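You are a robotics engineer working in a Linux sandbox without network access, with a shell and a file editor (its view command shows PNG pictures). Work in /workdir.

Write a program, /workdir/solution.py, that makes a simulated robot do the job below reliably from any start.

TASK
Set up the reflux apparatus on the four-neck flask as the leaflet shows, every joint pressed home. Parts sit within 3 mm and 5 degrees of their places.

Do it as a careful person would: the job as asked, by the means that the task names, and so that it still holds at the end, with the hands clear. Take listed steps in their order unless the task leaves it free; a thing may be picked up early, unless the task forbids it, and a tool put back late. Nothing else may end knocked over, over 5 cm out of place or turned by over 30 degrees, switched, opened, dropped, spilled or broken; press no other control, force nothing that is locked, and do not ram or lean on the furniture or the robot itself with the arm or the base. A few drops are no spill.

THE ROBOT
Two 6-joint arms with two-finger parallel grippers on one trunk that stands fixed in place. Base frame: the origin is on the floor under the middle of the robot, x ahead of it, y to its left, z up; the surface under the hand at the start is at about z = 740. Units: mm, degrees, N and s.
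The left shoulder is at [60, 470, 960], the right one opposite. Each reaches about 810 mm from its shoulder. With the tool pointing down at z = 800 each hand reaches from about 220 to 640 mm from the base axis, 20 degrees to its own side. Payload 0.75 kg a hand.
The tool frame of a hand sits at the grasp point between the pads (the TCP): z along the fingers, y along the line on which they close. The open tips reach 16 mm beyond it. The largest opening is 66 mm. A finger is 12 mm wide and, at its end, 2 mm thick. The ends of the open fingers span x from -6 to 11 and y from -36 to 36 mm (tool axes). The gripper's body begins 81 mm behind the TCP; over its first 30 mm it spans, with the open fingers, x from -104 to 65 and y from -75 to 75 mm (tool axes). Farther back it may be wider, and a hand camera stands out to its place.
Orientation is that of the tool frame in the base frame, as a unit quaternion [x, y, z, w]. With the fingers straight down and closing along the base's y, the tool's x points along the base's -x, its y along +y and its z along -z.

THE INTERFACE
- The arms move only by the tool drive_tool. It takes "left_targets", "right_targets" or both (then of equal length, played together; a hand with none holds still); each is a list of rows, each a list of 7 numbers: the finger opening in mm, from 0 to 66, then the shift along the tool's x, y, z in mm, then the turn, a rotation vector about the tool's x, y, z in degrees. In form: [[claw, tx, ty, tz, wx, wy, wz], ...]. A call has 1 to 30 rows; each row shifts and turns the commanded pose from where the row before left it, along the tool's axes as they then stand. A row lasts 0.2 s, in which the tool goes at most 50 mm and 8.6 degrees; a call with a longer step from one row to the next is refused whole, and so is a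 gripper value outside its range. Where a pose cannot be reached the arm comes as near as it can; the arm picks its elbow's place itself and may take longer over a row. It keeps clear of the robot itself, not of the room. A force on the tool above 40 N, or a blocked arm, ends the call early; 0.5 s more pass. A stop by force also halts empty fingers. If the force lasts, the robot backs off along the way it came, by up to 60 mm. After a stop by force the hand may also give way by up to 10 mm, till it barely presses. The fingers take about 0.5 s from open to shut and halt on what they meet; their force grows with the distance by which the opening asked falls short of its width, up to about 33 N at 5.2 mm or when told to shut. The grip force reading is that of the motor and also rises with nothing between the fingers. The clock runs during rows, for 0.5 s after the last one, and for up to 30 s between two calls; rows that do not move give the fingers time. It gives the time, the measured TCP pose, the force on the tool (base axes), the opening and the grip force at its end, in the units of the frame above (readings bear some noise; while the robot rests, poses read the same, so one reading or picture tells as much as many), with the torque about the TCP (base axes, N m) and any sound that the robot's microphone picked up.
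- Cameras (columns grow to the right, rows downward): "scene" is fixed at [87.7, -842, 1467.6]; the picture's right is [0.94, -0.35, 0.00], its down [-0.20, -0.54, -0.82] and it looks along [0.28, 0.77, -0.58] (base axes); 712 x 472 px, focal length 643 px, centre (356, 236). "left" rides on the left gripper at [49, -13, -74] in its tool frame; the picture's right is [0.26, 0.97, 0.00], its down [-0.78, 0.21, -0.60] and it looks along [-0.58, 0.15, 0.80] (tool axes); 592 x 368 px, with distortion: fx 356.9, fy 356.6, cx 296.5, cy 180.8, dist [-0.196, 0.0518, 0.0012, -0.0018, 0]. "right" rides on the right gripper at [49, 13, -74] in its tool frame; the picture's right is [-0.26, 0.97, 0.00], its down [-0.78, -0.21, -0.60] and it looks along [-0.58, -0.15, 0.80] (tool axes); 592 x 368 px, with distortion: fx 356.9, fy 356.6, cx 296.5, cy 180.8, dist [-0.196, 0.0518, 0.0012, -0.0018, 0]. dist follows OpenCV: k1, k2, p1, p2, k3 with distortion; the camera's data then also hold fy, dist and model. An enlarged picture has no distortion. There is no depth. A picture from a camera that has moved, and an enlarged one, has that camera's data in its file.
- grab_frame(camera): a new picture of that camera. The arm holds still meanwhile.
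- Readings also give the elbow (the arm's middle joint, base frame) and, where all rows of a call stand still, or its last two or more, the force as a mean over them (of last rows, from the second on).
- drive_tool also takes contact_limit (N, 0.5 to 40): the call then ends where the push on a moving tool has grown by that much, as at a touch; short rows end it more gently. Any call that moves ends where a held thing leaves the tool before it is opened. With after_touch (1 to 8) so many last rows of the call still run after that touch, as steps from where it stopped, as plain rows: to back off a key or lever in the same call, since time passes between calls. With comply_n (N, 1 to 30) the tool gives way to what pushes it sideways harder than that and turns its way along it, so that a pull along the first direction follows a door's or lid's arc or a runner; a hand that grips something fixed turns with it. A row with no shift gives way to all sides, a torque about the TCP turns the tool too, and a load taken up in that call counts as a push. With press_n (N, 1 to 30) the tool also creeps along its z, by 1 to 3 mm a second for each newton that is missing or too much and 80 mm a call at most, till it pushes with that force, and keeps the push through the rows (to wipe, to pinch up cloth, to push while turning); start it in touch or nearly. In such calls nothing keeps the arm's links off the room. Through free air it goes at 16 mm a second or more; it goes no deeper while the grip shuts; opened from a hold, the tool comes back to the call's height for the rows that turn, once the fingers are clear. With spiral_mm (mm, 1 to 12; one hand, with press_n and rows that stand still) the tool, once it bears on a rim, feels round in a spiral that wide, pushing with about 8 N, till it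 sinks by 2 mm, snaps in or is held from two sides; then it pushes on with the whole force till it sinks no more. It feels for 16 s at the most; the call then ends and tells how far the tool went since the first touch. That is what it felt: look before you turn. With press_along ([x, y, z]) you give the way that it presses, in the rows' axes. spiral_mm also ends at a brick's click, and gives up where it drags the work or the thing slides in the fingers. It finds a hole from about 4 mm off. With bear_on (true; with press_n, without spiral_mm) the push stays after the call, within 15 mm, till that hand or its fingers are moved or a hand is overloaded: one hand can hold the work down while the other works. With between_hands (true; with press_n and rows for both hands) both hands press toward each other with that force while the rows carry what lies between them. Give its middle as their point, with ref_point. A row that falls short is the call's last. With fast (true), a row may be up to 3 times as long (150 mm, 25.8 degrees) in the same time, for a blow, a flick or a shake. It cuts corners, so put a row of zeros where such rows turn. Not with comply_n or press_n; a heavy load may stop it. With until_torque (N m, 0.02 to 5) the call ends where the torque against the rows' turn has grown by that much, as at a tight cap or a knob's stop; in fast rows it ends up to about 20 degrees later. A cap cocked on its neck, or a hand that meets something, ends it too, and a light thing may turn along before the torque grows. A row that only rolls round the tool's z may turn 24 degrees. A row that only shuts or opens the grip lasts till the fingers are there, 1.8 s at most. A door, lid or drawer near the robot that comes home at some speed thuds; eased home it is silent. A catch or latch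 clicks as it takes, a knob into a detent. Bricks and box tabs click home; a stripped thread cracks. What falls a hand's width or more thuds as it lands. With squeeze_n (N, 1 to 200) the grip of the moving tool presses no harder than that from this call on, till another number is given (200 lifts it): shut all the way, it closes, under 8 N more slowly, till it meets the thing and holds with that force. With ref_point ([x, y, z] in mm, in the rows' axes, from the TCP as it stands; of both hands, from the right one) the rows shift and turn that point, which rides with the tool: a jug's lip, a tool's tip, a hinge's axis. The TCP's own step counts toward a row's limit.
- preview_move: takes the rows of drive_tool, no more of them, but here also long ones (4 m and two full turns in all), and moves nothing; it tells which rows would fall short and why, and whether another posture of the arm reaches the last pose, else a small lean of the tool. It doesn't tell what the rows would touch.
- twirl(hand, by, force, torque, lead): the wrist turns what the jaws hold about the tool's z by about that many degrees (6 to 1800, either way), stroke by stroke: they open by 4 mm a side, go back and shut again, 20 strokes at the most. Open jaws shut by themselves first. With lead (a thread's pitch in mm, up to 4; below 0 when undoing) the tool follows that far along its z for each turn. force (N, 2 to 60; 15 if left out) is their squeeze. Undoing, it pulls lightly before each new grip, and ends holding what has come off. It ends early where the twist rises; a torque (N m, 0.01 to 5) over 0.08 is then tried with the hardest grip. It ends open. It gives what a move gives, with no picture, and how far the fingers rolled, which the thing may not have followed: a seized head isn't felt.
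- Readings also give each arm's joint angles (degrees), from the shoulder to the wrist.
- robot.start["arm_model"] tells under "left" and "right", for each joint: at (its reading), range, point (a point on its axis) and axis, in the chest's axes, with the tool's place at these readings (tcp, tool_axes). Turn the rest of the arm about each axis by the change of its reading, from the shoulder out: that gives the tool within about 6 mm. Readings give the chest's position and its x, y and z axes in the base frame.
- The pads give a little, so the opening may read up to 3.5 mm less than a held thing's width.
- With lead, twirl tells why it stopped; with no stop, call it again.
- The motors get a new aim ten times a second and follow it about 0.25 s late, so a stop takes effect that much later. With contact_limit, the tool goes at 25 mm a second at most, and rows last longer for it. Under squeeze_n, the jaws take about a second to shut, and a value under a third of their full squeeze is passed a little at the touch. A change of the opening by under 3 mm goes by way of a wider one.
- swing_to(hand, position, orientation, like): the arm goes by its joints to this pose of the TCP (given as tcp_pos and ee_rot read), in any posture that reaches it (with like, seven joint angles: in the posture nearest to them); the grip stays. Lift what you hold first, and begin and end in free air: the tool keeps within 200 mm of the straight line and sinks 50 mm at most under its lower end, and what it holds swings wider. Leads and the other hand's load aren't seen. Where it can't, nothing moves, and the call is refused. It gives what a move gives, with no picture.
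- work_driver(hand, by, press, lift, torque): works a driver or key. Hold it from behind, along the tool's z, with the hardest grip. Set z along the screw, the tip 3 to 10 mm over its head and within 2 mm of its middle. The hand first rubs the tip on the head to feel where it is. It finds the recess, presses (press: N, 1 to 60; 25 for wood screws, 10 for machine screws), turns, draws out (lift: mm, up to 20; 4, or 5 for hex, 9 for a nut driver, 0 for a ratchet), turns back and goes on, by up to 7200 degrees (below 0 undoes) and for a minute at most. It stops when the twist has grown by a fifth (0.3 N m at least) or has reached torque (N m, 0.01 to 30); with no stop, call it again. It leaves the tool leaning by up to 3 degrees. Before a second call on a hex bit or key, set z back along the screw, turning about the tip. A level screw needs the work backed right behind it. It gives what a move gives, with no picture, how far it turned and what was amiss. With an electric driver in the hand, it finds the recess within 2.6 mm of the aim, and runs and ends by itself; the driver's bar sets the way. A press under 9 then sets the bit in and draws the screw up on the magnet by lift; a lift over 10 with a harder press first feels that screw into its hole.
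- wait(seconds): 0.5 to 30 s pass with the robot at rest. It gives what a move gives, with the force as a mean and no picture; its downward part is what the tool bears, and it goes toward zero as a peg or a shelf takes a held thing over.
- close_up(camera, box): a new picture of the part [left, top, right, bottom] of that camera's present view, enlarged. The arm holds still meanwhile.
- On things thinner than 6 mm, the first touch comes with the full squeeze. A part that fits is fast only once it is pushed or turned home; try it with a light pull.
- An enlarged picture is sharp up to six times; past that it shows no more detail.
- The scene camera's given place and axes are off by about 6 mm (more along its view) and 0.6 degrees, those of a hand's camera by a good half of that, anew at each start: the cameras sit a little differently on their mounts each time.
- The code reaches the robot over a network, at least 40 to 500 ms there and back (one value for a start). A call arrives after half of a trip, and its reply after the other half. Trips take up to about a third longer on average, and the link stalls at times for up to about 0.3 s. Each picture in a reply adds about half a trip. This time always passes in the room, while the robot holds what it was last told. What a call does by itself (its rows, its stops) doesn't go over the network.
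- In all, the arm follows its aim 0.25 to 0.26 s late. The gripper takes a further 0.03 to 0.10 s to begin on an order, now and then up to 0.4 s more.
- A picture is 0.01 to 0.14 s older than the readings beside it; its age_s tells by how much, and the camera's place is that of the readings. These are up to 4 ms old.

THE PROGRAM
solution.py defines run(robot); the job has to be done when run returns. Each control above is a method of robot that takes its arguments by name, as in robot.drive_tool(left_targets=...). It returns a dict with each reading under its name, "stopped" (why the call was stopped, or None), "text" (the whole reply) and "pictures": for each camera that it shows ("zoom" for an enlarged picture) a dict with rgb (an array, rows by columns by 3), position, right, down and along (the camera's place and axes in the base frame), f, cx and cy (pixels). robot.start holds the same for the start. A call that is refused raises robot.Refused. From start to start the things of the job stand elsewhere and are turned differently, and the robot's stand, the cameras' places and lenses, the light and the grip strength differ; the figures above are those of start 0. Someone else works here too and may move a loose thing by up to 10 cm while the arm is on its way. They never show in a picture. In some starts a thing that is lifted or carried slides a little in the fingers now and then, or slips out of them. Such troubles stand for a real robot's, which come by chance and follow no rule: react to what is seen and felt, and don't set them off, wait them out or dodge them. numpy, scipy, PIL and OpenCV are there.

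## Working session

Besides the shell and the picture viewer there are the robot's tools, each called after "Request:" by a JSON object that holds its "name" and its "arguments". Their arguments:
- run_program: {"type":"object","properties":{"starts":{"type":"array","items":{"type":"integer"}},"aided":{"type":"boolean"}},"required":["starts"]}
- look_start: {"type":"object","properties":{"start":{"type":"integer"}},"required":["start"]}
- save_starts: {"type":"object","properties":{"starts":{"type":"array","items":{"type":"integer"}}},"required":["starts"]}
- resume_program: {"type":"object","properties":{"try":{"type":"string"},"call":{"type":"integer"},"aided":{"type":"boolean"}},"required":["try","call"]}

Start 0 reads:
time: 0.0
left_tcp_pos: [279.7, 74.4, 1082.1]
left_ee_rot: [0.003, 1.0, 0.01, -0.006]
left_ft_force: [0.3, -0.4, -0.1]
left_moment: [0.03, -0.02, 0.0]
left_grip_width: 66.3
left_finger_force: 0.1
left_joint angles: [60.9, 21.1, 0.0, 56.7, 0.1, 103.5, 60.6]
left_elbow: [139.5, 326.1, 1213.1]
right_tcp_pos: [318.1, -154.1, 1060.5]
right_ee_rot: [-0.003, 1.0, -0.007, -0.007]
right_ft_force: [-0.3, -0.2, -0.1]
right_moment: [-0.01, -0.01, 0.04]
right_grip_width: 66.1
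right_finger_force: 0.2
right_joint angles: [50.7, 10.3, 0.0, 76.7, 0.2, 94.1, 50.4]
right_elbow: [128.8, -380.5, 1244.2]
chest position: [-0.0, -0.2, 960.1]
chest axes: [[1.0, 0.0, 0.0], [0.0, 1.0, 0.0], [0.0, 0.0, 1.0]]
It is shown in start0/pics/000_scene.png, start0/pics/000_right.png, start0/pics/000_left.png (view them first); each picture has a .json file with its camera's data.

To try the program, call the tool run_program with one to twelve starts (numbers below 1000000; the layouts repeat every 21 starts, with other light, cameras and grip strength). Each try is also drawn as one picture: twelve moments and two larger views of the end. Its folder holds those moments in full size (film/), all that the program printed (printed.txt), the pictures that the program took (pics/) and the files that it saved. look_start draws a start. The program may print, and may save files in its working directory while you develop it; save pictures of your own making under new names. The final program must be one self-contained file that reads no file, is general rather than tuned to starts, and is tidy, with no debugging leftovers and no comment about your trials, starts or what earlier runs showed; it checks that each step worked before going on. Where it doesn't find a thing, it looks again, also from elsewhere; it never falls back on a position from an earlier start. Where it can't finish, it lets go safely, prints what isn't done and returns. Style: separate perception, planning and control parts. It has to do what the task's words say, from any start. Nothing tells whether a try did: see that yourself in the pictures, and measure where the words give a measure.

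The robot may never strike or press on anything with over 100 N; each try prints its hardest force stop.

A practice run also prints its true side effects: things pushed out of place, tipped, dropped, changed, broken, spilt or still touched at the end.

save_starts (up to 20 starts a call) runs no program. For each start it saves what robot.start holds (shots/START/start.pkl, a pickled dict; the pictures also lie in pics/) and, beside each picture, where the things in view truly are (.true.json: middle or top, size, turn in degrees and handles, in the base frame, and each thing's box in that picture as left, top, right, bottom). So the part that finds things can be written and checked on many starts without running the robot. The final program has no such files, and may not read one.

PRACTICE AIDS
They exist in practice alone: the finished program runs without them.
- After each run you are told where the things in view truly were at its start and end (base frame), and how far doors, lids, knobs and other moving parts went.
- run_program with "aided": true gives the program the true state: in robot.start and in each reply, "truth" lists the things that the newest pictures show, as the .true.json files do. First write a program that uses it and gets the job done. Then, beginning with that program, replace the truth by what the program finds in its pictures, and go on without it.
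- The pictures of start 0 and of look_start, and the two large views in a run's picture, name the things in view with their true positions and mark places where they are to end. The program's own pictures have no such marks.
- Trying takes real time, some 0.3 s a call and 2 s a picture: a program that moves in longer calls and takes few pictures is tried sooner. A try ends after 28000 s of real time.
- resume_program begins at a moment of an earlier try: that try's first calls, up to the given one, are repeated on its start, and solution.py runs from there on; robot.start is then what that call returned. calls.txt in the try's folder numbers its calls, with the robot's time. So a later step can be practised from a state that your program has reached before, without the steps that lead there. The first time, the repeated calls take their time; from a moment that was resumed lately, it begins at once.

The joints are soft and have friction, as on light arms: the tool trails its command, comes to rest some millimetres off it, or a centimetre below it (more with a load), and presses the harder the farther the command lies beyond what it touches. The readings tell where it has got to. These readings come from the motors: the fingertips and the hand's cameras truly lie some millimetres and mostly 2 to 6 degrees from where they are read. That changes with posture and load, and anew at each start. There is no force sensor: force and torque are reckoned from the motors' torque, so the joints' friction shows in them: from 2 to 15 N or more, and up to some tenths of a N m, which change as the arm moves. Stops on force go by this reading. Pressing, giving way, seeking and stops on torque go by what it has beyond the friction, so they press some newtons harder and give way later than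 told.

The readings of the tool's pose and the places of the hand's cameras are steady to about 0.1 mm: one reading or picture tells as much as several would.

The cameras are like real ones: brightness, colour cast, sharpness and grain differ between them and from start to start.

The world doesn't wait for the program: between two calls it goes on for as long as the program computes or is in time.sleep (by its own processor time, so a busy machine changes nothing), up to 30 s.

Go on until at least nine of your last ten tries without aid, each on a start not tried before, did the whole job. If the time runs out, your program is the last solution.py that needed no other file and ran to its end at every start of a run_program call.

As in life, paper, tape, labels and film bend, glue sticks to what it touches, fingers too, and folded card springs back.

```bash
cd /workdir; ls -laR . | head -50; cat start0/pics/*.json; nproc; free -g; python3 -c "import cv2, scipy, numpy; print(cv2.__version__, scipy.__version__, numpy.__version__)"; pip list 2>/dev/null
```

```text
.:
total 16
drwxr-xr-x  4 agent agent 4096 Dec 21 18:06 .
drwxr-xr-x 22 root  root  4096 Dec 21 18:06 ..
drwxr-xr-x  2 agent agent 4096 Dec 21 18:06 pics
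drwxr-xr-x  3 agent agent 4096 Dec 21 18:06 start0

./pics:
total 8
drwxr-xr-x 2 agent agent 4096 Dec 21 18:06 .
drwxr-xr-x 4 agent agent 4096 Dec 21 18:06 ..

./start0:
total 12
drwxr-xr-x 3 agent agent 4096 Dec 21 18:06 .
drwxr-xr-x 4 agent agent 4096 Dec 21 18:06 ..
drwxr-xr-x 2 agent agent 4096 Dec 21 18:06 pics

./start0/pics:
total 1044
drwxr-xr-x 2 agent agent   4096 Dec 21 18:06 .
drwxr-xr-x 3 agent agent   4096 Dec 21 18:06 ..
-rw-r--r-- 1 agent agent    272 Jan  1  1970 000_left.json
-rw-r--r-- 1 agent agent 278398 Jan  1  1970 000_left.png
-rw-r--r-- 1 agent agent    277 Jan  1  1970 000_right.json
-rw-r--r-- 1 agent agent 290225 Jan  1  1970 000_right.png
-rw-r--r-- 1 agent agent    196 Jan  1  1970 000_scene.json
-rw-r--r-- 1 agent agent 475237 Jan  1  1970 000_scene.png
{"position": [231.7, 60.1, 1156.8], "right": [-0.252, 0.9675, 0.0225], "down": [0.7837, 0.1904, 0.5912], "along": [0.5676, 0.1666, -0.8062], "f": 356.9, "cx": 296.5, "cy": 180.8, "fy": 356.6, "dist": [-0.196, 0.0518, 0.0012, -0.0018, 0], "model": "radial", "age_s": 0.034}{"position": [271.2, -140.5, 1134.0], "right": [0.2502, 0.9681, -0.0159], "down": [0.7857, -0.1934, 0.5877], "along": [0.5659, -0.1595, -0.8089], "f": 356.9, "cx": 296.5, "cy": 180.8, "fy": 356.6, "dist": [-0.196, 0.0518, 0.0012, -0.0018, 0], "model": "radial", "age_s": 0.024}{"position": [87.7, -842.0, 1467.6], "right": [0.9385, -0.3452, 0.0], "down": [-0.1993, -0.5418, -0.8166], "along": [0.2819, 0.7663, -0.5773], "f": 643.2, "cx": 356.0, "cy": 236.0, "age_s": 0.058}2
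               total        used        free      shared  buff/cache   available
Mem:               3           0           3           0           0           3
Swap:              0           0           0
4.12.0 1.16.1 2.3.5
```

View /workdir/start0/pics/000_scene.png

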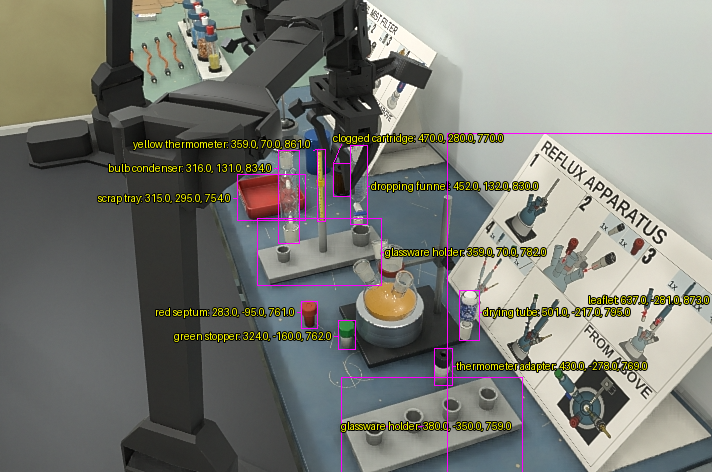

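View /workdir/start0/pics/000_right.png

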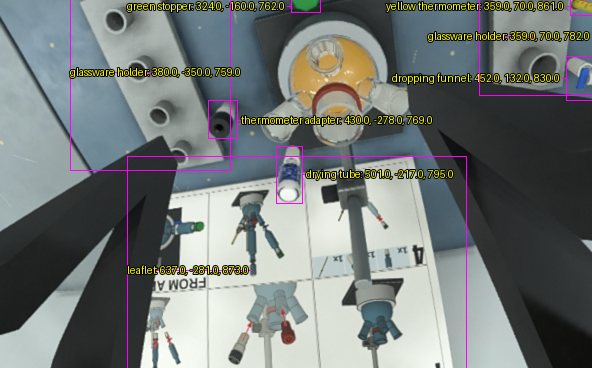

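View /workdir/start0/pics/000_left.png

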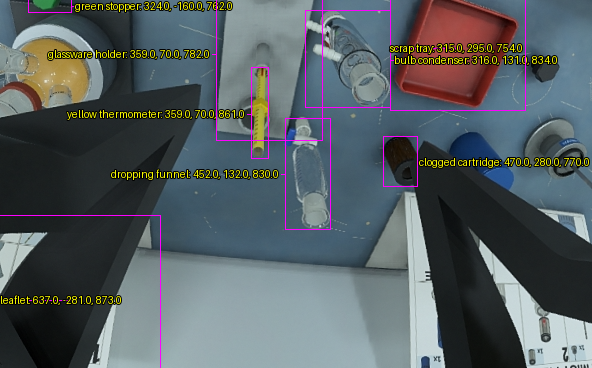

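Request:
{"name": "save_starts", "arguments": {"starts": [0,1,2,3,4,5,6,7,8,9,10,11,12,13,14,15,16,17,18,19]}}

```text
shots/0: start.pkl, pics/000_scene.true.json, pics/000_right.true.json, pics/000_left.true.json
shots/1: start.pkl, pics/000_scene.true.json, pics/000_right.true.json, pics/000_left.true.json
shots/2: start.pkl, pics/000_scene.true.json, pics/000_right.true.json, pics/000_left.true.json
shots/3: start.pkl, pics/000_scene.true.json, pics/000_right.true.json, pics/000_left.true.json
shots/4: start.pkl, pics/000_scene.true.json, pics/000_right.true.json, pics/000_left.true.json
shots/5: start.pkl, pics/000_scene.true.json, pics/000_right.true.json, pics/000_left.true.json
shots/6: start.pkl, pics/000_scene.true.json, pics/000_right.true.json, pics/000_left.true.json
shots/7: start.pkl, pics/000_scene.true.json, pics/000_right.true.json, pics/000_left.true.json
shots/8: start.pkl, pics/000_scene.true.json, pics/000_right.true.json, pics/000_left.true.json
shots/9: start.pkl, pics/000_scene.true.json, pics/000_right.true.json, pics/000_left.true.json
shots/10: start.pkl, pics/000_scene.true.json, pics/000_right.true.json, pics/000_left.true.json
shots/11: start.pkl, pics/000_scene.true.json, pics/000_right.true.json, pics/000_left.true.json
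shots/12: start.pkl, pics/000_scene.true.json, pics/000_right.true.json, pics/000_left.true.json
shots/13: start.pkl, pics/000_scene.true.json, pics/000_right.true.json, pics/000_left.true.json
shots/14: start.pkl, pics/000_scene.true.json, pics/000_right.true.json, pics/000_left.true.json
shots/15: start.pkl, pics/000_scene.true.json, pics/000_right.true.json, pics/000_left.true.json
shots/16: start.pkl, pics/000_scene.true.json, pics/000_right.true.json, pics/000_left.true.json
shots/17: start.pkl, pics/000_scene.true.json, pics/000_right.true.json, pics/000_left.true.json
shots/18: start.pkl, pics/000_scene.true.json, pics/000_right.true.json, pics/000_left.true.json
shots/19: start.pkl, pics/000_scene.true.json, pics/000_right.true.json, pics/000_left.true.json
```

Request:
{"name": "look_start", "arguments": {"start": 1}}

```text
time: 0.0
left_tcp_pos: [281.5, 69.2, 1081.9]
left_ee_rot: [0.002, 1.0, 0.01, -0.005]
left_ft_force: [0.2, 0.0, -0.7]
left_moment: [-0.05, 0.0, 0.02]
left_grip_width: 65.9
left_finger_force: 0.0
left_joint angles: [61.1, 22.6, 0.0, 54.4, 0.0, 104.4, 60.9]
left_elbow: [140.0, 321.8, 1212.3]
right_tcp_pos: [355.8, -220.2, 1060.3]
right_ee_rot: [-0.003, 1.0, -0.006, -0.008]
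right_ft_force: [-0.5, 0.9, 0.7]
right_moment: [0.01, 0.0, -0.02]
right_grip_width: 65.9
right_finger_force: 0.1
right_joint angles: [40.2, 6.2, 0.0, 82.3, 0.1, 92.8, 39.8]
right_elbow: [130.6, -408.8, 1247.5]
chest position: [0.1, -0.0, 960.1]
chest axes: [[1.0, 0.0004, 0.0], [-0.0004, 1.0, 0.0], [0.0, 0.0, 1.0]]
pictures: runs/002_start1/pics/000_scene.png, runs/002_start1/pics/000_right.png, runs/002_start1/pics/000_left.png
```

```bash
cd /workdir; for f in shots/0/pics/*.true.json; do echo $f; python3 -c "
import json,sys
d=json.load(open('$f'))
if isinstance(d,list):
    for x in d: print(x)
else: print(json.dumps(d))
"; done; ls shots/0/pics; python3 -c "
import pickle
d=pickle.load(open('shots/0/start.pkl','rb'))
for k,v in d.items():
    if k=='pictures':
        for c,p in v.items(): print(c,{a:(b.shape if a=='rgb' else b) for a,b in p.items()})
    else: print(k,repr(v))
"
```

```text
shots/0/pics/000_left.true.json
{"time_s": 0.0, "things": [{"name": "red septum", "centre": [283.0, -95.0, 761.0], "size": [26.0, 26.0, 42.0], "yaw": -60.0, "tilt": 0, "foot_top_z": [740.0, 782.0]}, {"name": "thermometer adapter", "centre": [430.0, -278.0, 769.0], "size": [24.0, 24.0, 58.0], "yaw": -40.0, "tilt": 0, "foot_top_z": [740.0, 798.0]}, {"name": "dropping funnel", "centre": [452.0, 132.0, 830.0], "size": [32.0, 39.0, 181.0], "yaw": -7.0, "tilt": 0, "foot_top_z": [740.0, 921.0], "box": [285, 118, 330, 229]}, {"name": "bulb condenser", "centre": [316.0, 131.0, 834.0], "size": [34.0, 55.0, 189.0], "yaw": 168.0, "tilt": 0, "foot_top_z": [740.0, 929.0], "box": [305, 10, 390, 107]}, {"name": "yellow thermometer", "centre": [359.0, 70.0, 861.0], "size": [14.0, 12.0, 210.0], "yaw": -89.0, "tilt": 0, "foot_top_z": [756.0, 966.0], "box": [251, 67, 268, 158]}, {"name": "green stopper",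 "centre": [324.0, -160.0, 762.0], "size": [27.0, 27.0, 44.0], "yaw": -53.0, "tilt": 0, "foot_top_z": [740.0, 784.0], "box": [28, -17, 71, 12]}, {"name": "drying tube", "centre": [501.0, -217.0, 795.0], "size": [27.0, 27.0, 86.0], "yaw": -82.0, "tilt": 0, "foot_top_z": [752.0, 838.0]}, {"name": "glassware holder", "centre": [359.0, 70.0, 782.0], "size": [90.0, 230.0, 85.0], "yaw": -89.0, "tilt": 0, "foot_top_z": [740.0, 825.0], "box": [216, -32, 322, 140]}, {"name": "glassware holder", "centre": [380.0, -350.0, 759.0], "size": [90.0, 230.0, 39.0], "yaw": -90.0, "tilt": 0, "foot_top_z": [740.0, 779.0]}, {"name": "scrap tray", "centre": [315.0, 295.0, 754.0], "size": [120.0, 120.0, 28.0], "yaw": -90.0, "tilt": 0, "foot_top_z": [740.0, 768.0], "box": [390, -13, 525, 110]}, {"name": "leaflet", "centre": [637.0, -281.0, 873.0], "size": [420.0, 193.0, 265.0], "yaw": -91.0, "tilt": 0, "foot_top_z": [740.0, 1005.0], "box": [-16, 215, 160, 389]}, {"name": "clogged cartridge", "centre": [470.0, 280.0, 770.0], "size": [42.0, 42.0, 60.0], "yaw": -90.0, "tilt": 0, "foot_top_z": [740.0, 800.0], "box": [383, 136, 417, 186]}]}
shots/0/pics/000_right.true.json
{"time_s": 0.0, "things": [{"name": "red septum", "centre": [283.0, -95.0, 761.0], "size": [26.0, 26.0, 42.0], "yaw": -60.0, "tilt": 0, "foot_top_z": [740.0, 782.0]}, {"name": "thermometer adapter", "centre": [430.0, -278.0, 769.0], "size": [24.0, 24.0, 58.0], "yaw": -40.0, "tilt": 0, "foot_top_z": [740.0, 798.0], "box": [208, 100, 237, 138]}, {"name": "dropping funnel", "centre": [452.0, 132.0, 830.0], "size": [32.0, 39.0, 181.0], "yaw": -7.0, "tilt": 0, "foot_top_z": [740.0, 921.0], "box": [566, 56, 603, 100]}, {"name": "bulb condenser", "centre": [316.0, 131.0, 834.0], "size": [34.0, 55.0, 189.0], "yaw": 168.0, "tilt": 0, "foot_top_z":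 [740.0, 929.0]}, {"name": "yellow thermometer", "centre": [359.0, 70.0, 861.0], "size": [14.0, 12.0, 210.0], "yaw": -89.0, "tilt": 0, "foot_top_z": [756.0, 966.0], "box": [570, -3, 597, 15]}, {"name": "green stopper", "centre": [324.0, -160.0, 762.0], "size": [27.0, 27.0, 44.0], "yaw": -53.0, "tilt": 0, "foot_top_z": [740.0, 784.0], "box": [291, -19, 320, 12]}, {"name": "drying tube", "centre": [501.0, -217.0, 795.0], "size": [27.0, 27.0, 86.0], "yaw": -82.0, "tilt": 0, "foot_top_z": [752.0, 838.0], "box": [276, 146, 302, 203]}, {"name": "glassware holder", "centre": [359.0, 70.0, 782.0], "size": [90.0, 230.0, 85.0], "yaw": -89.0, "tilt": 0, "foot_top_z": [740.0, 825.0], "box": [479, -21, 593, 95]}, {"name": "glassware holder", "centre": [380.0, -350.0, 759.0], "size": [90.0, 230.0, 39.0], "yaw": -90.0, "tilt": 0, "foot_top_z": [740.0, 779.0], "box": [70, -31, 230, 170]}, {"name": "scrap tray", "centre": [315.0, 295.0, 754.0], "size": [120.0, 120.0, 28.0], "yaw": -90.0, "tilt": 0, "foot_top_z": [740.0, 768.0]}, {"name": "leaflet", "centre": [637.0, -281.0, 873.0], "size": [420.0, 193.0, 265.0], "yaw": -91.0, "tilt": 0, "foot_top_z": [740.0, 1005.0], "box": [127, 156, 466, 387]}, {"name": "clogged cartridge", "centre": [470.0, 280.0, 770.0], "size": [42.0, 42.0, 60.0], "yaw": -90.0, "tilt": 0, "foot_top_z": [740.0, 800.0]}]}
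shots/0/pics/000_scene.true.json
{"time_s": 0.0, "things": [{"name": "red septum", "centre": [283.0, -95.0, 761.0], "size": [26.0, 26.0, 42.0], "yaw": -60.0, "tilt": 0, "foot_top_z": [740.0, 782.0], "box": [301, 301, 317, 328]}, {"name": "thermometer adapter", "centre": [430.0, -278.0, 769.0], "size": [24.0, 24.0, 58.0], "yaw": -40.0, "tilt": 0, "foot_top_z": [740.0, 798.0], "box": [434, 348, 452, 385]}, {"name": "dropping funnel", "centre": [452.0, 132.0, 830.0], "size": [32.0, 39.0, 181.0], "yaw": -7.0, "tilt": 0, "foot_top_z": [740.0, 921.0], "box": [350, 145, 367, 224]}, {"name": "bulb condenser", "centre": [316.0, 131.0, 834.0], "size": [34.0, 55.0, 189.0], "yaw": 168.0, "tilt": 0, "foot_top_z": [740.0, 929.0], "box": [278, 150, 299, 243]}, {"name": "yellow thermometer", "centre": [359.0, 70.0, 861.0], "size": [14.0, 12.0, 210.0], "yaw": -89.0, "tilt": 0, "foot_top_z": [756.0, 966.0], "box": [317, 149, 325, 221]}, {"name": "green stopper", "centre": [324.0, -160.0, 762.0], "size": [27.0, 27.0, 44.0], "yaw": -53.0, "tilt": 0, "foot_top_z": [740.0, 784.0], "box": [338, 320, 355, 349]}, {"name": "drying tube", "centre": [501.0, -217.0, 795.0], "size": [27.0, 27.0, 86.0], "yaw": -82.0, "tilt": 0, "foot_top_z": [752.0, 838.0], "box": [459, 290, 479, 340]}, {"name": "glassware holder", "centre": [359.0, 70.0, 782.0], "size": [90.0, 230.0, 85.0], "yaw": -89.0, "tilt": 0, "foot_top_z": [740.0, 825.0], "box": [257, 218, 381, 285]}, {"name": "glassware holder", "centre": [380.0, -350.0, 759.0], "size": [90.0, 230.0, 39.0], "yaw": -90.0, "tilt": 0, "foot_top_z": [740.0, 779.0], "box": [341, 377, 522, 472]}, {"name": "scrap tray", "centre": [315.0, 295.0, 754.0], "size": [120.0, 120.0, 28.0], "yaw": -90.0, "tilt": 0, "foot_top_z": [740.0, 768.0], "box": [237, 174, 305, 220]}, {"name":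 "leaflet", "centre": [637.0, -281.0, 873.0], "size": [420.0, 193.0, 265.0], "yaw": -91.0, "tilt": 0, "foot_top_z": [740.0, 1005.0], "box": [447, 133, 712, 472]}, {"name": "clogged cartridge", "centre": [470.0, 280.0, 770.0], "size": [42.0, 42.0, 60.0], "yaw": -90.0, "tilt": 0, "foot_top_z": [740.0, 800.0], "box": [333, 163, 350, 196]}]}
000_left.json
000_left.png
000_left.true.json
000_right.json
000_right.png
000_right.true.json
000_scene.json
000_scene.png
000_scene.true.json
stopped None
text 'time: 0.0\nleft_tcp_pos: [279.7, 74.4, 1082.1]\nleft_ee_rot: [0.003, 1.0, 0.01, -0.006]\nleft_ft_force: [0.3, -0.4, -0.1]\nleft_moment: [0.03, -0.02, 0.0]\nleft_grip_width: 66.3\nleft_finger_force: 0.1\nleft_joint angles: [60.9, 21.1, 0.0, 56.7, 0.1, 103.5, 60.6]\nleft_elbow: [139.5, 326.1, 1213.1]\nright_tcp_pos: [318.1, -154.1, 1060.5]\nright_ee_rot: [-0.003, 1.0, -0.007, -0.007]\nright_ft_force: [-0.3, -0.2, -0.1]\nright_moment: [-0.01, -0.01, 0.04]\nright_grip_width: 66.1\nright_finger_force: 0.2\nright_joint angles: [50.7, 10.3, 0.0, 76.7, 0.2, 94.1, 50.4]\nright_elbow: [128.8, -380.5, 1244.2]\nchest position: [-0.0, -0.2, 960.1]\nchest axes: [[1.0, 0.0, 0.0], [0.0, 1.0, 0.0], [0.0, 0.0, 1.0]]'
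time 0.0
left_tcp_pos [279.7, 74.4, 1082.1]
left_ee_rot [0.003, 1.0, 0.01, -0.006]
left_ft_force [0.3, -0.4, -0.1]
left_moment [0.03, -0.02, 0.0]
left_grip_width 66.3
left_finger_force 0.1
left_joint angles [60.9, 21.1, 0.0, 56.7, 0.1, 103.5, 60.6]
left_elbow [139.5, 326.1, 1213.1]
right_tcp_pos [318.1, -154.1, 1060.5]
right_ee_rot [-0.003, 1.0, -0.007, -0.007]
right_ft_force [-0.3, -0.2, -0.1]
right_moment [-0.01, -0.01, 0.04]
right_grip_width 66.1
right_finger_force 0.2
right_joint angles [50.7, 10.3, 0.0, 76.7, 0.2, 94.1, 50.4]
right_elbow [128.8, -380.5, 1244.2]
chest position [-0.0, -0.2, 960.1]
chest axes [[1.0, 0.0, 0.0], [0.0, 1.0, 0.0], [0.0, 0.0, 1.0]]
scene {'position': array([  87.7, -842. , 1467.6]), 'right': array([ 0.9385, -0.3452,  0.    ]), 'down': array([-0.1993, -0.5418, -0.8166]), 'along': array([ 0.2819,  0.7663, -0.5773]), 'f': 643.2, 'cx': 356.0, 'cy': 236.0, 'age_s': 0.058, 'rgb': (472, 712, 3)}
right {'position': array([ 271.2, -140.5, 1134. ]), 'right': array([ 0.2502,  0.9681, -0.0159]), 'down': array([ 0.7857, -0.1934,  0.5877]), 'along': array([ 0.5659, -0.1595, -0.8089]), 'f': 356.9, 'cx': 296.5, 'cy': 180.8, 'fy': 356.6, 'dist': array([-0.196 ,  0.0518,  0.0012, -0.0018,  0.    ]), 'model': 'radial', 'age_s': 0.024, 'rgb': (368, 592, 3)}
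left {'position': array([ 231.7,   60.1, 1156.8]), 'right': array([-0.252 ,  0.9675,  0.0225]), 'down': array([0.7837, 0.1904, 0.5912]), 'along': array([ 0.5676,  0.1666, -0.8062]), 'f': 356.9, 'cx': 296.5, 'cy': 180.8, 'fy': 356.6, 'dist': array([-0.196 ,  0.0518,  0.0012, -0.0018,  0.    ]), 'model': 'radial', 'age_s': 0.034, 'rgb': (368, 592, 3)}
arm_model {'left': {'at': [60.94, 21.13, 0.0, 56.66, 0.09, 103.54, 60.64], 'range': [[-175.0, 175.0], [-104.0, 70.0], [0.0, 0.0], [2.0, 178.0], [-175.0, 175.0], [-105.0, 126.0], [-175.0, 175.0]], 'point': [[60.0, 470.0, -48.0], [60.0, 470.0, 0.0], [60.0, 470.0, 0.0], [139.5, 326.9, 258.4], [234.5, 156.1, 300.7], [281.9, 70.6, 321.8], [280.6, 72.7, 217.1]], 'axis': [[0.0, 0.0, -1.0], [0.8741, 0.4858, 0.0], [0.0, 0.0, 0.0], [0.8741, 0.4858, 0.0], [-0.4748, 0.8543, -0.2116], [0.8743, 0.4855, -0.0016], [0.0126, -0.0194, 0.9997]], 'slides': [False, False, False, False, False, False, False], 'tcp': [279.5, 74.5, 122.1], 'tool_axes': [[-0.9999, 0.0046, 0.0119], [0.0049, 0.9998, 0.0193], [-0.0118, 0.0194, -0.9997]]}, 'right': {'at': [50.69, 10.32, 0.0, 76.69, 0.19, 94.14, 50.35], 'range': [[-175.0, 175.0], [-104.0, 70.0], [0.0, 0.0], [2.0, 178.0], [-175.0, 175.0], [-105.0, 126.0], [-175.0, 175.0]], 'point': [[60.0, -470.0, -48.1], [60.0, -470.0, 0.0], [60.0, -470.0, 0.0], [131.2, -383.1, 284.5], [257.7, -228.5, 294.9], [321.0, -151.3, 300.1], [319.4, -152.7, 195.4]], 'axis': [[0.0, 0.0, 1.0], [-0.7737, 0.6335, 0.0], [0.0, 0.0, 0.0], [-0.7737, 0.6335, 0.0], [0.6327, 0.7727, 0.0522], [-0.7738, 0.6334, 0.0033], [-0.0153, -0.0135, -0.9998]], 'slides': [False, False, False, False, False, False, False], 'tcp': [318.0, -154.0, 100.4], 'tool_axes': [[-0.9999, -0.0052, 0.0145], [-0.0054, 0.9999, -0.0134], [-0.0145, -0.0135, -0.9998]]}}
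```

View /workdir/runs/002_start1/pics/000_scene.png

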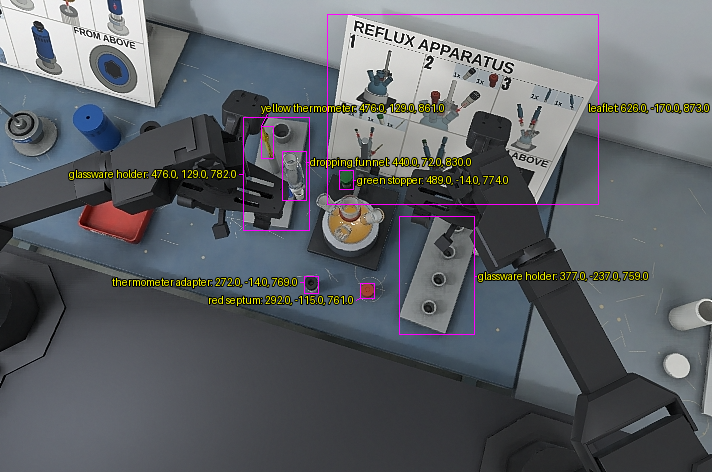

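```bash
cd /workdir; mkdir -p tmp; cat > mont.py <<'EOF'
import sys, cv2, numpy as np
def montage(files, cols, scale=1.0, out='tmp/m.png', labels=None):
    ims=[cv2.imread(f) if isinstance(f,str) else f for f in files]
    h=max(i.shape[0] for i in ims); w=max(i.shape[1] for i in ims)
    h2,w2=int(h*scale),int(w*scale)
    rows=(len(ims)+cols-1)//cols
    M=np.zeros((rows*h2,cols*w2,3),np.uint8)
    for k,i in enumerate(ims):
        i=cv2.resize(i,(int(i.shape[1]*scale),int(i.shape[0]*scale)),interpolation=cv2.INTER_AREA if scale<1 else cv2.INTER_CUBIC)
        if labels: cv2.putText(i,str(labels[k]),(4,16),0,0.5,(0,255,255),1)
        M[(k//cols)*h2:(k//cols)*h2+i.shape[0],(k%cols)*w2:(k%cols)*w2+i.shape[1]]=i
    cv2.imwrite(out,M)
if __name__=='__main__':
    out=sys.argv[1]; cols=int(sys.argv[2]); sc=float(sys.argv[3]); fs=sys.argv[4:]
    montage(fs,cols,sc,out,[f[-28:] for f in fs])
EOF
python3 mont.py tmp/a.png 3 0.9 shots/{0,1,2,3,4,5,6,7,8}/pics/000_scene.png
python3 mont.py tmp/b.png 3 0.9 shots/{9,10,11,12,13,14,15,16,17}/pics/000_scene.png
python3 - <<'EOF'
import json,pickle,numpy as np
for s in range(20):
    th={}
    for c in ['scene','left','right']:
        for t in json.load(open(f'shots/{s}/pics/000_{c}.true.json'))['things']:
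            th[(t['name'],tuple(t['centre']))]=t
    d=pickle.load(open(f'shots/{s}/start.pkl','rb'))
    print(s,d['pictures']['scene']['position'],d['pictures']['scene']['f'],d['left_tcp_pos'],d['right_tcp_pos'])
    print('   ','; '.join(f"{k[0]} {[int(x) for x in t['centre']]} y{int(t['yaw'])}" for k,t in sorted(th.items()) if k[0] not in('scrap tray','clogged cartridge')))
EOF
```

```text
0 [  87.7 -842.  1467.6] 643.2 [279.7, 74.4, 1082.1] [318.1, -154.1, 1060.5]
    bulb condenser [316, 131, 834] y168; dropping funnel [452, 132, 830] y-7; drying tube [501, -217, 795] y-82; glassware holder [359, 70, 782] y-89; glassware holder [380, -350, 759] y-90; green stopper [324, -160, 762] y-53; leaflet [637, -281, 873] y-91; red septum [283, -95, 761] y-60; thermometer adapter [430, -278, 769] y-40; yellow thermometer [359, 70, 861] y-89
1 [  81.1 -151.2 1805.3] 566.7 [281.5, 69.2, 1081.9] [355.8, -220.2, 1060.3]
    bulb condenser [394, 177, 834] y174; dropping funnel [440, 72, 830] y-136; drying tube [433, -295, 783] y10; glassware holder [377, -237, 759] y-94; glassware holder [476, 129, 782] y-82; green stopper [489, -14, 774] y7; leaflet [626, -170, 873] y-91; red septum [292, -115, 761] y6; thermometer adapter [272, -14, 769] y-37; yellow thermometer [476, 129, 861] y-82
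2 [  29.7  774.8 1735.8] 523.9 [386.2, 629.2, 1045.5] [314.3, -275.9, 1086.2]
    bulb condenser [616, 137, 834] y127; clamp knob [350, 480, 754] y-90; dropping funnel [431, -189, 830] y-78; drying tube [294, -335, 783] y-18; filter base [460, 580, 817] y-90; filter hood [500, 440, 784] y-90; glassware holder [440, -312, 759] y-77; green stopper [504, -181, 762] y63; leaflet [689, 580, 873] y-90; pressure plate [350, 690, 751] y-90; red septum [370, -130, 761] y121; thermometer adapter [563, -371, 751] y-168; yellow thermometer [476, 132, 861] y-65
3 [-286.8  863.7 2170.5] 648.4 [311.3, 169.8, 1101.3] [281.7, -64.4, 1058.7]
    bulb condenser [535, 217, 834] y-18; dropping funnel [345, 193, 830] y-90; drying tube [421, -75, 799] y132; glassware holder [454, -56, 759] y-94; glassware holder [516, 283, 782] y-101; green stopper [294, 159, 762] y64; red septum [449, -191, 761] y93; thermometer adapter [320, -170, 769] y12; yellow thermometer [516, 283, 861] y-101
4 [ -474.3 -1540.8  2095.3] 648.4 [281.8, 215.6, 1124.1] [286.1, -33.2, 1058.5]
    bulb condenser [337, 73, 834] y124; dropping funnel [532, 364, 757] y-100; drying tube [328, -2, 783] y100; glassware holder [388, -185, 759] y-85; glassware holder [467, 298, 782] y-92; green stopper [549, -227, 762] y131; red septum [407, -75, 761] y94; thermometer adapter [349, -247, 769] y-124; yellow thermometer [467, 298, 861] y-91
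5 [  92.3 -994.  1632.8] 648.4 [326.7, 136.8, 1060.1] [315.7, -159.5, 1099.5]
    bulb condenser [408, 310, 834] y-40; dropping funnel [438, 102, 830] y-26; drying tube [351, -275, 783] y-125; glassware holder [444, -227, 759] y-98; glassware holder [482, 222, 782] y-102; green stopper [423, -310, 751] y-11; red septum [348, -61, 761] y-45; thermometer adapter [420, -122, 769] y-9; yellow thermometer [482, 222, 861] y-102
6 [ 143.7 -440.8 1581.7] 601.4 [349.2, 230.4, 1060.4] [278.2, -75.6, 1059.2]
    bulb condenser [423, 8, 834] y-18; dropping funnel [442, 227, 830] y76; drying tube [449, -180, 783] y45; glassware holder [396, -89, 759] y-93; glassware holder [427, 313, 782] y-96; green stopper [536, 199, 762] y-173; red septum [497, -33, 761] y-34; thermometer adapter [480, -116, 785] y-21; yellow thermometer [427, 313, 861] y-96
7 [ 180.7 -734.8 1610.8] 625.7 [278.1, 79.6, 1059.4] [306.1, -178.6, 1112.4]
    bulb condenser [545, -121, 770] y140; clamp knob [350, 380, 754] y-90; dropping funnel [613, -163, 818] y178; drying tube [613, -69, 783] y36; filter hood [500, 340, 784] y-90; glassware holder [435, 37, 782] y-91; green stopper [370, -308, 762] y-23; red septum [303, -124, 761] y-141; thermometer adapter [413, -297, 769] y180; yellow thermometer [435, 37, 861] y-91
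8 [  92.1 -646.8 1634.5] 648.4 [283.8, 57.1, 1059.5] [317.6, -155.7, 1060.3]
    bulb condenser [311, 69, 850] y96; dropping funnel [372, 120, 830] y-140; drying tube [459, -68, 783] y-23; glassware holder [380, -350, 759] y-90; glassware holder [434, 63, 782] y-77; green stopper [444, -211, 774] y167; leaflet [642, -245, 873] y-88; red septum [313, -222, 761] y22; thermometer adapter [483, -264, 769] y41; yellow thermometer [434, 63, 861] y-77
9 [  34.6  757.6 1767. ] 427.7 [294.3, 747.6, 1051.4] [281.3, -62.3, 1058.9]
    bulb condenser [332, -62, 834] y137; clamp knob [350, 580, 754] y-90; dropping funnel [585, 300, 830] y-76; drying tube [419, -276, 783] y129; filter base [460, 680, 817] y-90; filter hood [500, 540, 784] y-90; glassware holder [438, -164, 759] y-92; green stopper [445, 88, 762] y79; pressure plate [350, 790, 751] y-90; red septum [352, 18, 761] y93; thermometer adapter [398, -134, 785] y-31; yellow thermometer [528, 244, 861] y-95
10 [-362.2  904.8 1902.7] 648.4 [396.7, 604.4, 1047.1] [365.0, -390.2, 1108.9]
    bulb condenser [367, -230, 834] y-154; clamp knob [350, 380, 754] y-90; dropping funnel [540, -255, 842] y81; drying tube [547, -97, 783] y52; filter base [460, 480, 817] y-90; filter hood [500, 340, 784] y-90; glassware holder [397, -422, 759] y-89; green stopper [469, -314, 762] y-16; leaflet [689, 480, 873] y-90; leaflet [699, -294, 873] y-90; pressure plate [350, 590, 751] y-90; red septum [317, -368, 761] y67; thermometer adapter [409, -83, 769] y-137; yellow thermometer [477, 15, 861] y-90
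11 [ -78.1  559.2 1812.2] 648.4 [363.3, 671.5, 1081.5] [346.5, -234.0, 1060.5]
    bulb condenser [591, 161, 834] y-108; dropping funnel [317, -10, 830] y106; drying tube [360, -124, 783] y-145; filter base [460, 580, 817] y-90; filter hood [500, 440, 784] y-90; glassware holder [388, -314, 759] y-92; green stopper [476, -14, 762] y151; leaflet [674, -158, 873] y-91; leaflet [689, 580, 873] y-90; pressure plate [350, 690, 751] y-90; red septum [319, -197, 761] y-96; thermometer adapter [296, -390, 751] y-2; yellow thermometer [394, 126, 861] y-106
12 [ 163.3 -826.1 1447.2] 648.4 [287.5, 29.3, 1058.2] [271.2, -228.3, 1150.1]
    bulb condenser [324, 123, 834] y-117; dropping funnel [327, -90, 830] y-71; drying tube [407, -277, 783] y-30; glassware holder [435, 74, 782] y-78; green stopper [401, -39, 762] y96; red septum [455, -51, 761] y-32; thermometer adapter [541, -24, 769] y-14; yellow thermometer [435, 74, 861] y-78
13 [-304.1 1439.9 2077. ] 648.4 [352.7, 686.2, 1083.9] [351.9, -225.5, 1060.8]
    bulb condenser [512, 148, 834] y-148; clamp knob [300, 480, 754] y-90; dropping funnel [395, 86, 830] y147; drying tube [511, -301, 754] y145; filter base [410, 580, 817] y-90; filter hood [450, 440, 784] y-90; glassware holder [373, -238, 759] y-104; green stopper [277, -370, 762] y-85; leaflet [639, -182, 873] y-91; leaflet [639, 580, 873] y-90; pressure plate [300, 690, 751] y-90; thermometer adapter [466, -129, 781] y148
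14 [  62.3  -31.1 1800.7] 606.2 [282.4, 65.0, 1058.9] [282.3, -213.7, 1130.1]
    bulb condenser [405, -210, 780] y-18; dropping funnel [282, 77, 830] y93; drying tube [234, -290, 754] y95; glassware holder [395, 195, 782] y-101; glassware holder [399, -258, 759] y-89; green stopper [456, -218, 778] y124; red septum [401, -337, 761] y-90; thermometer adapter [477, -145, 769] y-61; yellow thermometer [395, 195, 861] y-101
15 [  68.4   43.1 1784.1] 476.4 [329.2, 259.0, 1112.5] [283.9, -46.7, 1058.5]
    bulb condenser [316, 202, 834] y-148; dropping funnel [563, 365, 830] y-162; drying tube [459, 219, 754] y2; glassware holder [405, -71, 759] y-73; glassware holder [544, 303, 782] y-97; green stopper [451, 5, 762] y144; red septum [298, -205, 761] y-34; thermometer adapter [306, 55, 769] y53; yellow thermometer [544, 303, 861] y-97
16 [ -248.5 -1010.9  2173.3] 648.4 [267.3, 113.1, 1108.8] [315.3, -159.4, 1060.0]
    bulb condenser [306, 125, 834] y-154; dropping funnel [519, -1, 830] y122; drying tube [342, -171, 783] y-5; glassware holder [430, -300, 759] y-90; glassware holder [443, 138, 782] y-67; green stopper [494, -164, 774] y-160; leaflet [688, -194, 873] y-93; red septum [290, -56, 761] y93; thermometer adapter [379, -373, 769] y12; yellow thermometer [443, 138, 861] y-67
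17 [ 108.6  673.6 1465.7] 648.4 [280.0, 73.7, 1059.3] [266.0, -113.3, 1116.3]
    bulb condenser [492, 227, 834] y46; dropping funnel [288, 163, 846] y-63; drying tube [550, -180, 799] y-27; glassware holder [398, 142, 782] y-81; glassware holder [443, -221, 759] y-90; green stopper [487, -316, 762] y-78; red septum [393, -264, 777] y178; thermometer adapter [295, -176, 769] y-73; yellow thermometer [398, 142, 861] y-81
18 [-201.4 -897.  2170.8] 648.4 [292.2, 200.9, 1105.3] [277.7, -80.6, 1059.3]
    bulb condenser [503, -177, 775] y-101; dropping funnel [401, 271, 846] y-74; drying tube [393, 86, 783] y-131; glassware holder [390, -235, 759] y-82; glassware holder [441, 225, 782] y-109; green stopper [376, -31, 762] y-118; red septum [521, -248, 762] y50; thermometer adapter [343, -125, 769] y49; yellow thermometer [441, 225, 861] y-109
19 [ -13.6  374.2 1643.9] 648.4 [378.8, 307.9, 1098.7] [286.3, -32.4, 1083.1]
    bulb condenser [361, -7, 846] y-113; dropping funnel [581, 263, 830] y46; drying tube [400, -108, 753] y-25; filter hood [450, 590, 784] y-90; glassware holder [362, -193, 759] y-118; glassware holder [446, 249, 782] y-104; green stopper [380, -239, 778] y-48; leaflet [622, -57, 873] y-90; red septum [302, 41, 761] y87; thermometer adapter [298, -132, 785] y-48; yellow thermometer [446, 249, 861] y-104
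```

View /workdir/tmp/a.png

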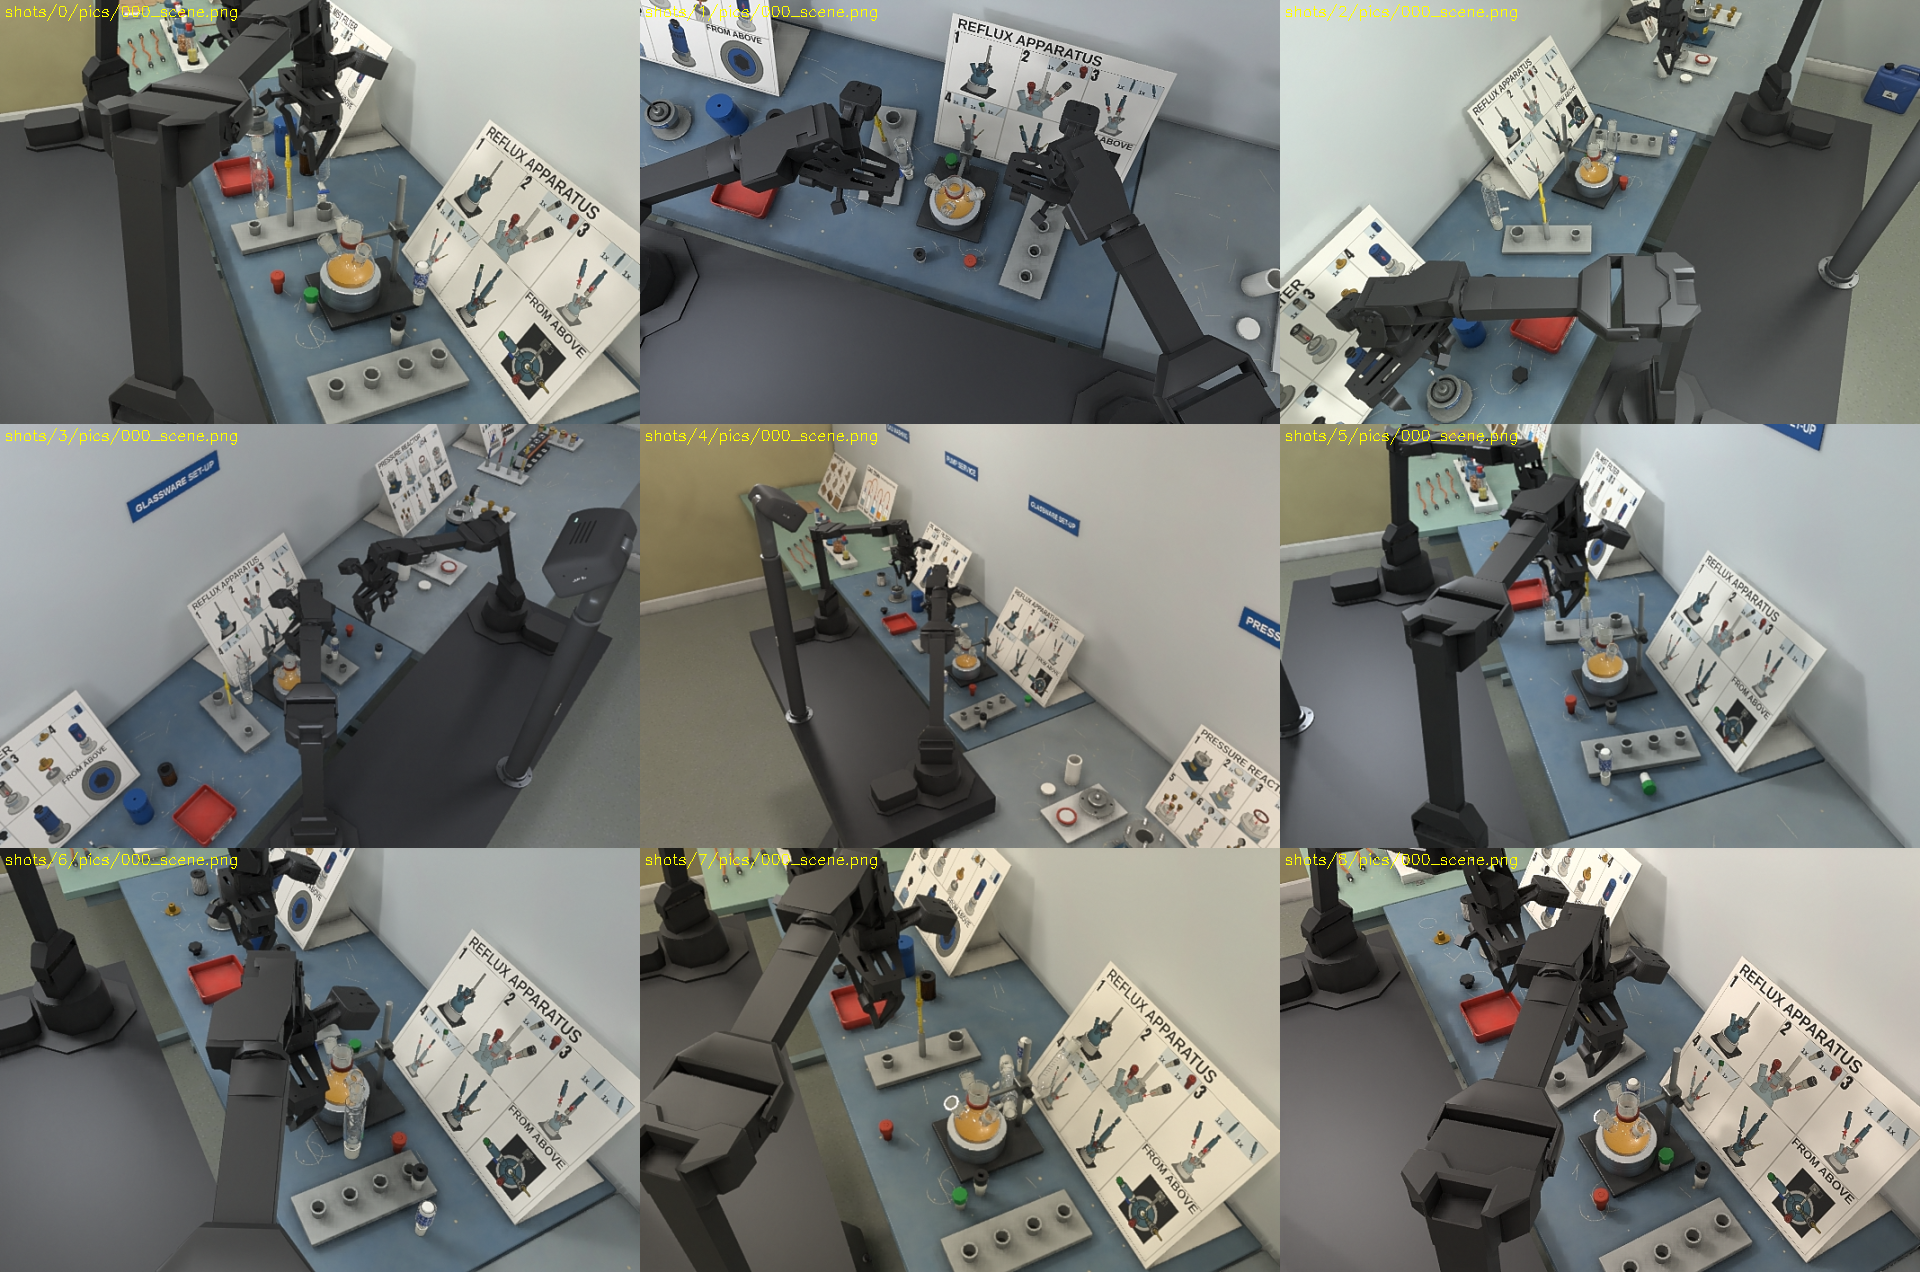

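View /workdir/tmp/b.png

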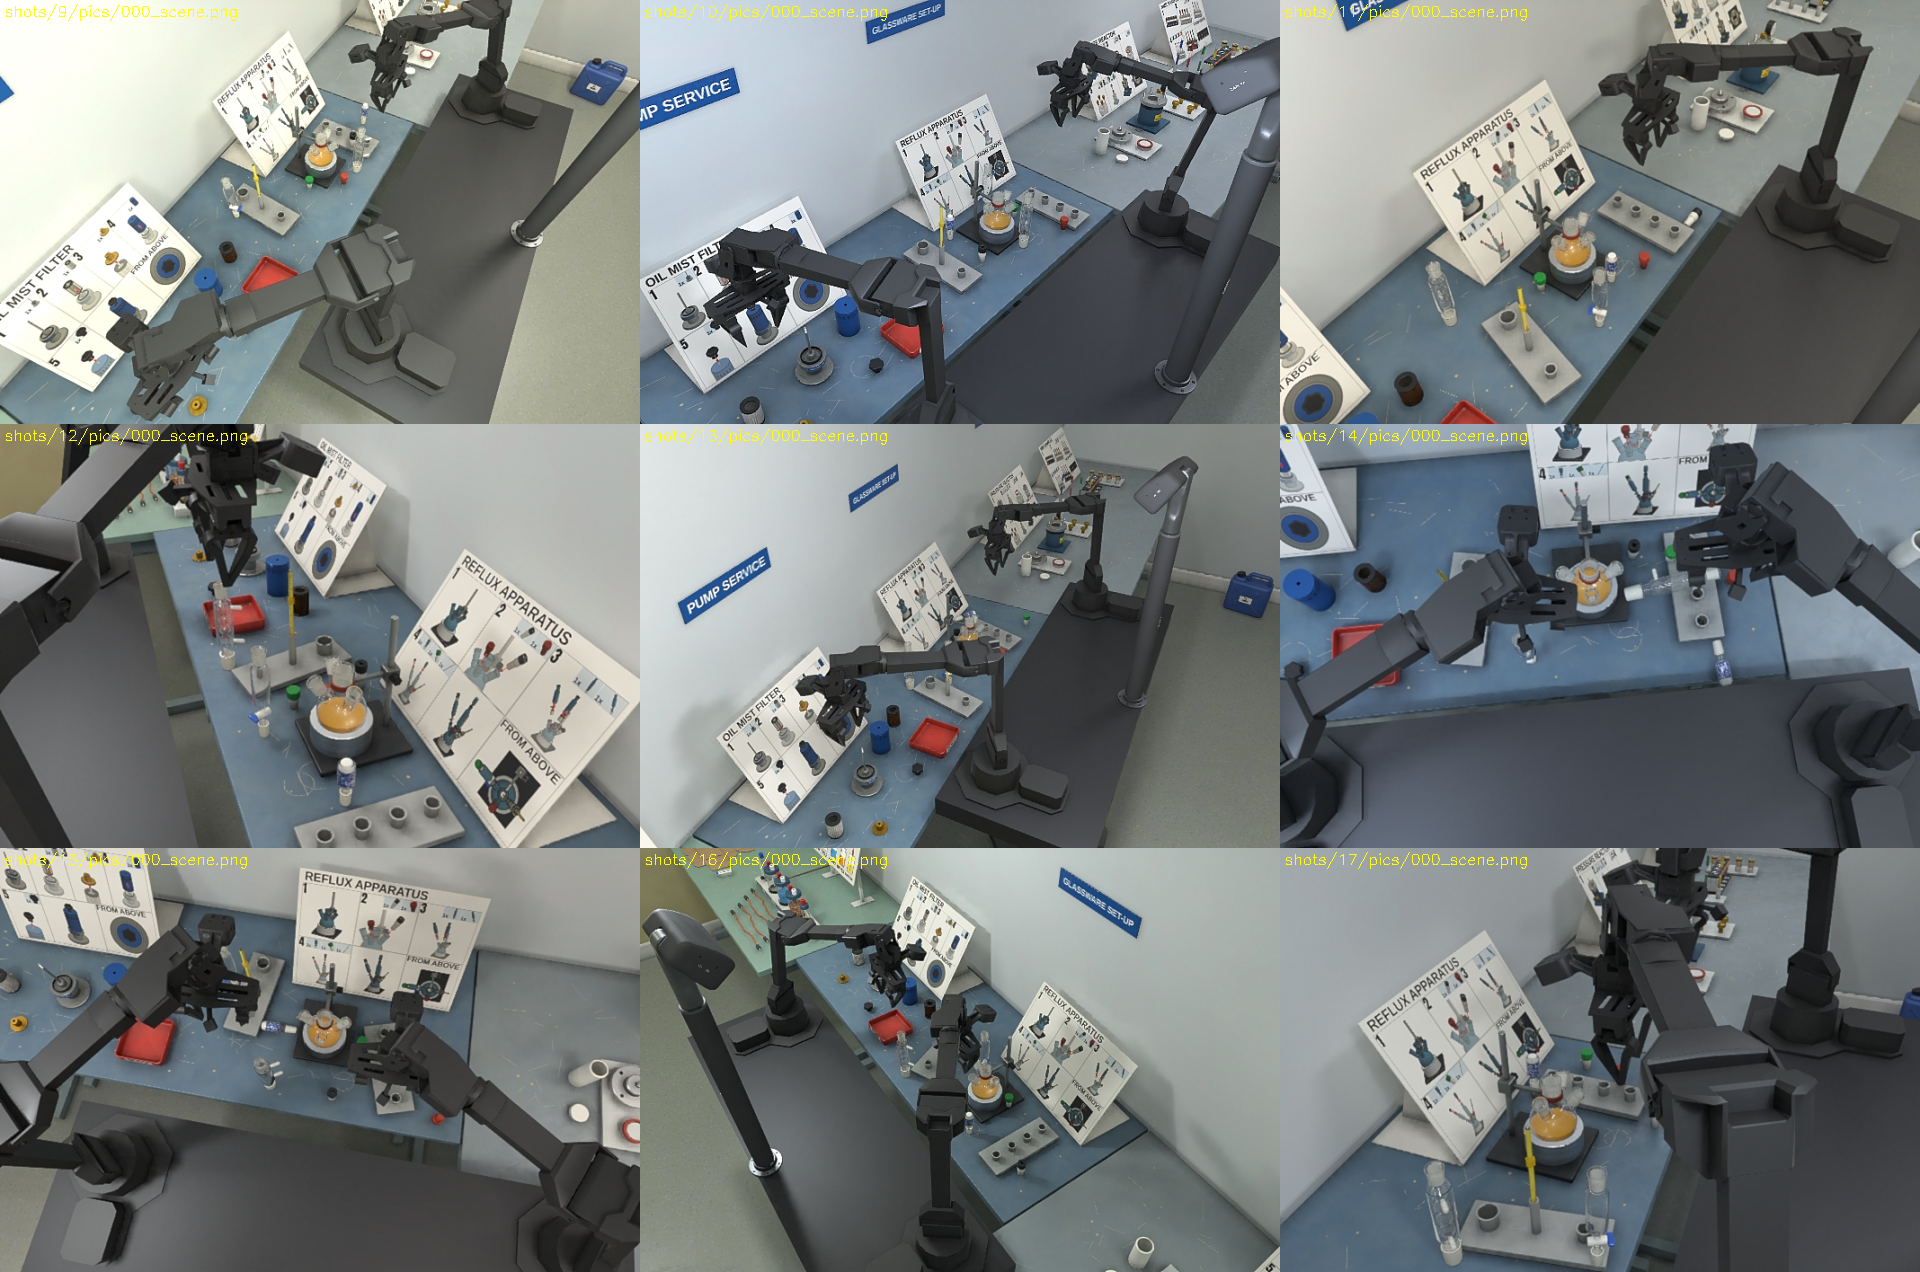

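```bash
cd /workdir; cat > solution.py <<'EOF'
import numpy as np, cv2, pickle
def run(robot):
    print(dir(robot))
    r=robot.drive_tool(right_targets=[[66,0,-40,0,0,0,0]]*6, left_targets=[[66,0,40,0,0,0,0]]*6)
    print(r['text'])
    print({k:v for k,v in r.items() if k not in('pictures','text')})
    print(list(r['pictures']))
    for box in ([330,10,600,210],[340,25,430,110],[415,35,510,125],[500,50,600,140],[335,95,420,180],[410,105,495,195],[485,120,580,210],[300,160,400,270],[230,100,330,230]):
        r=robot.close_up(camera='scene',box=box)
        print(r['text'])
        print({k:(v if k!='rgb' else v.shape) for k,v in r['pictures']['zoom'].items()})
EOF
```

```text
(no output)
```

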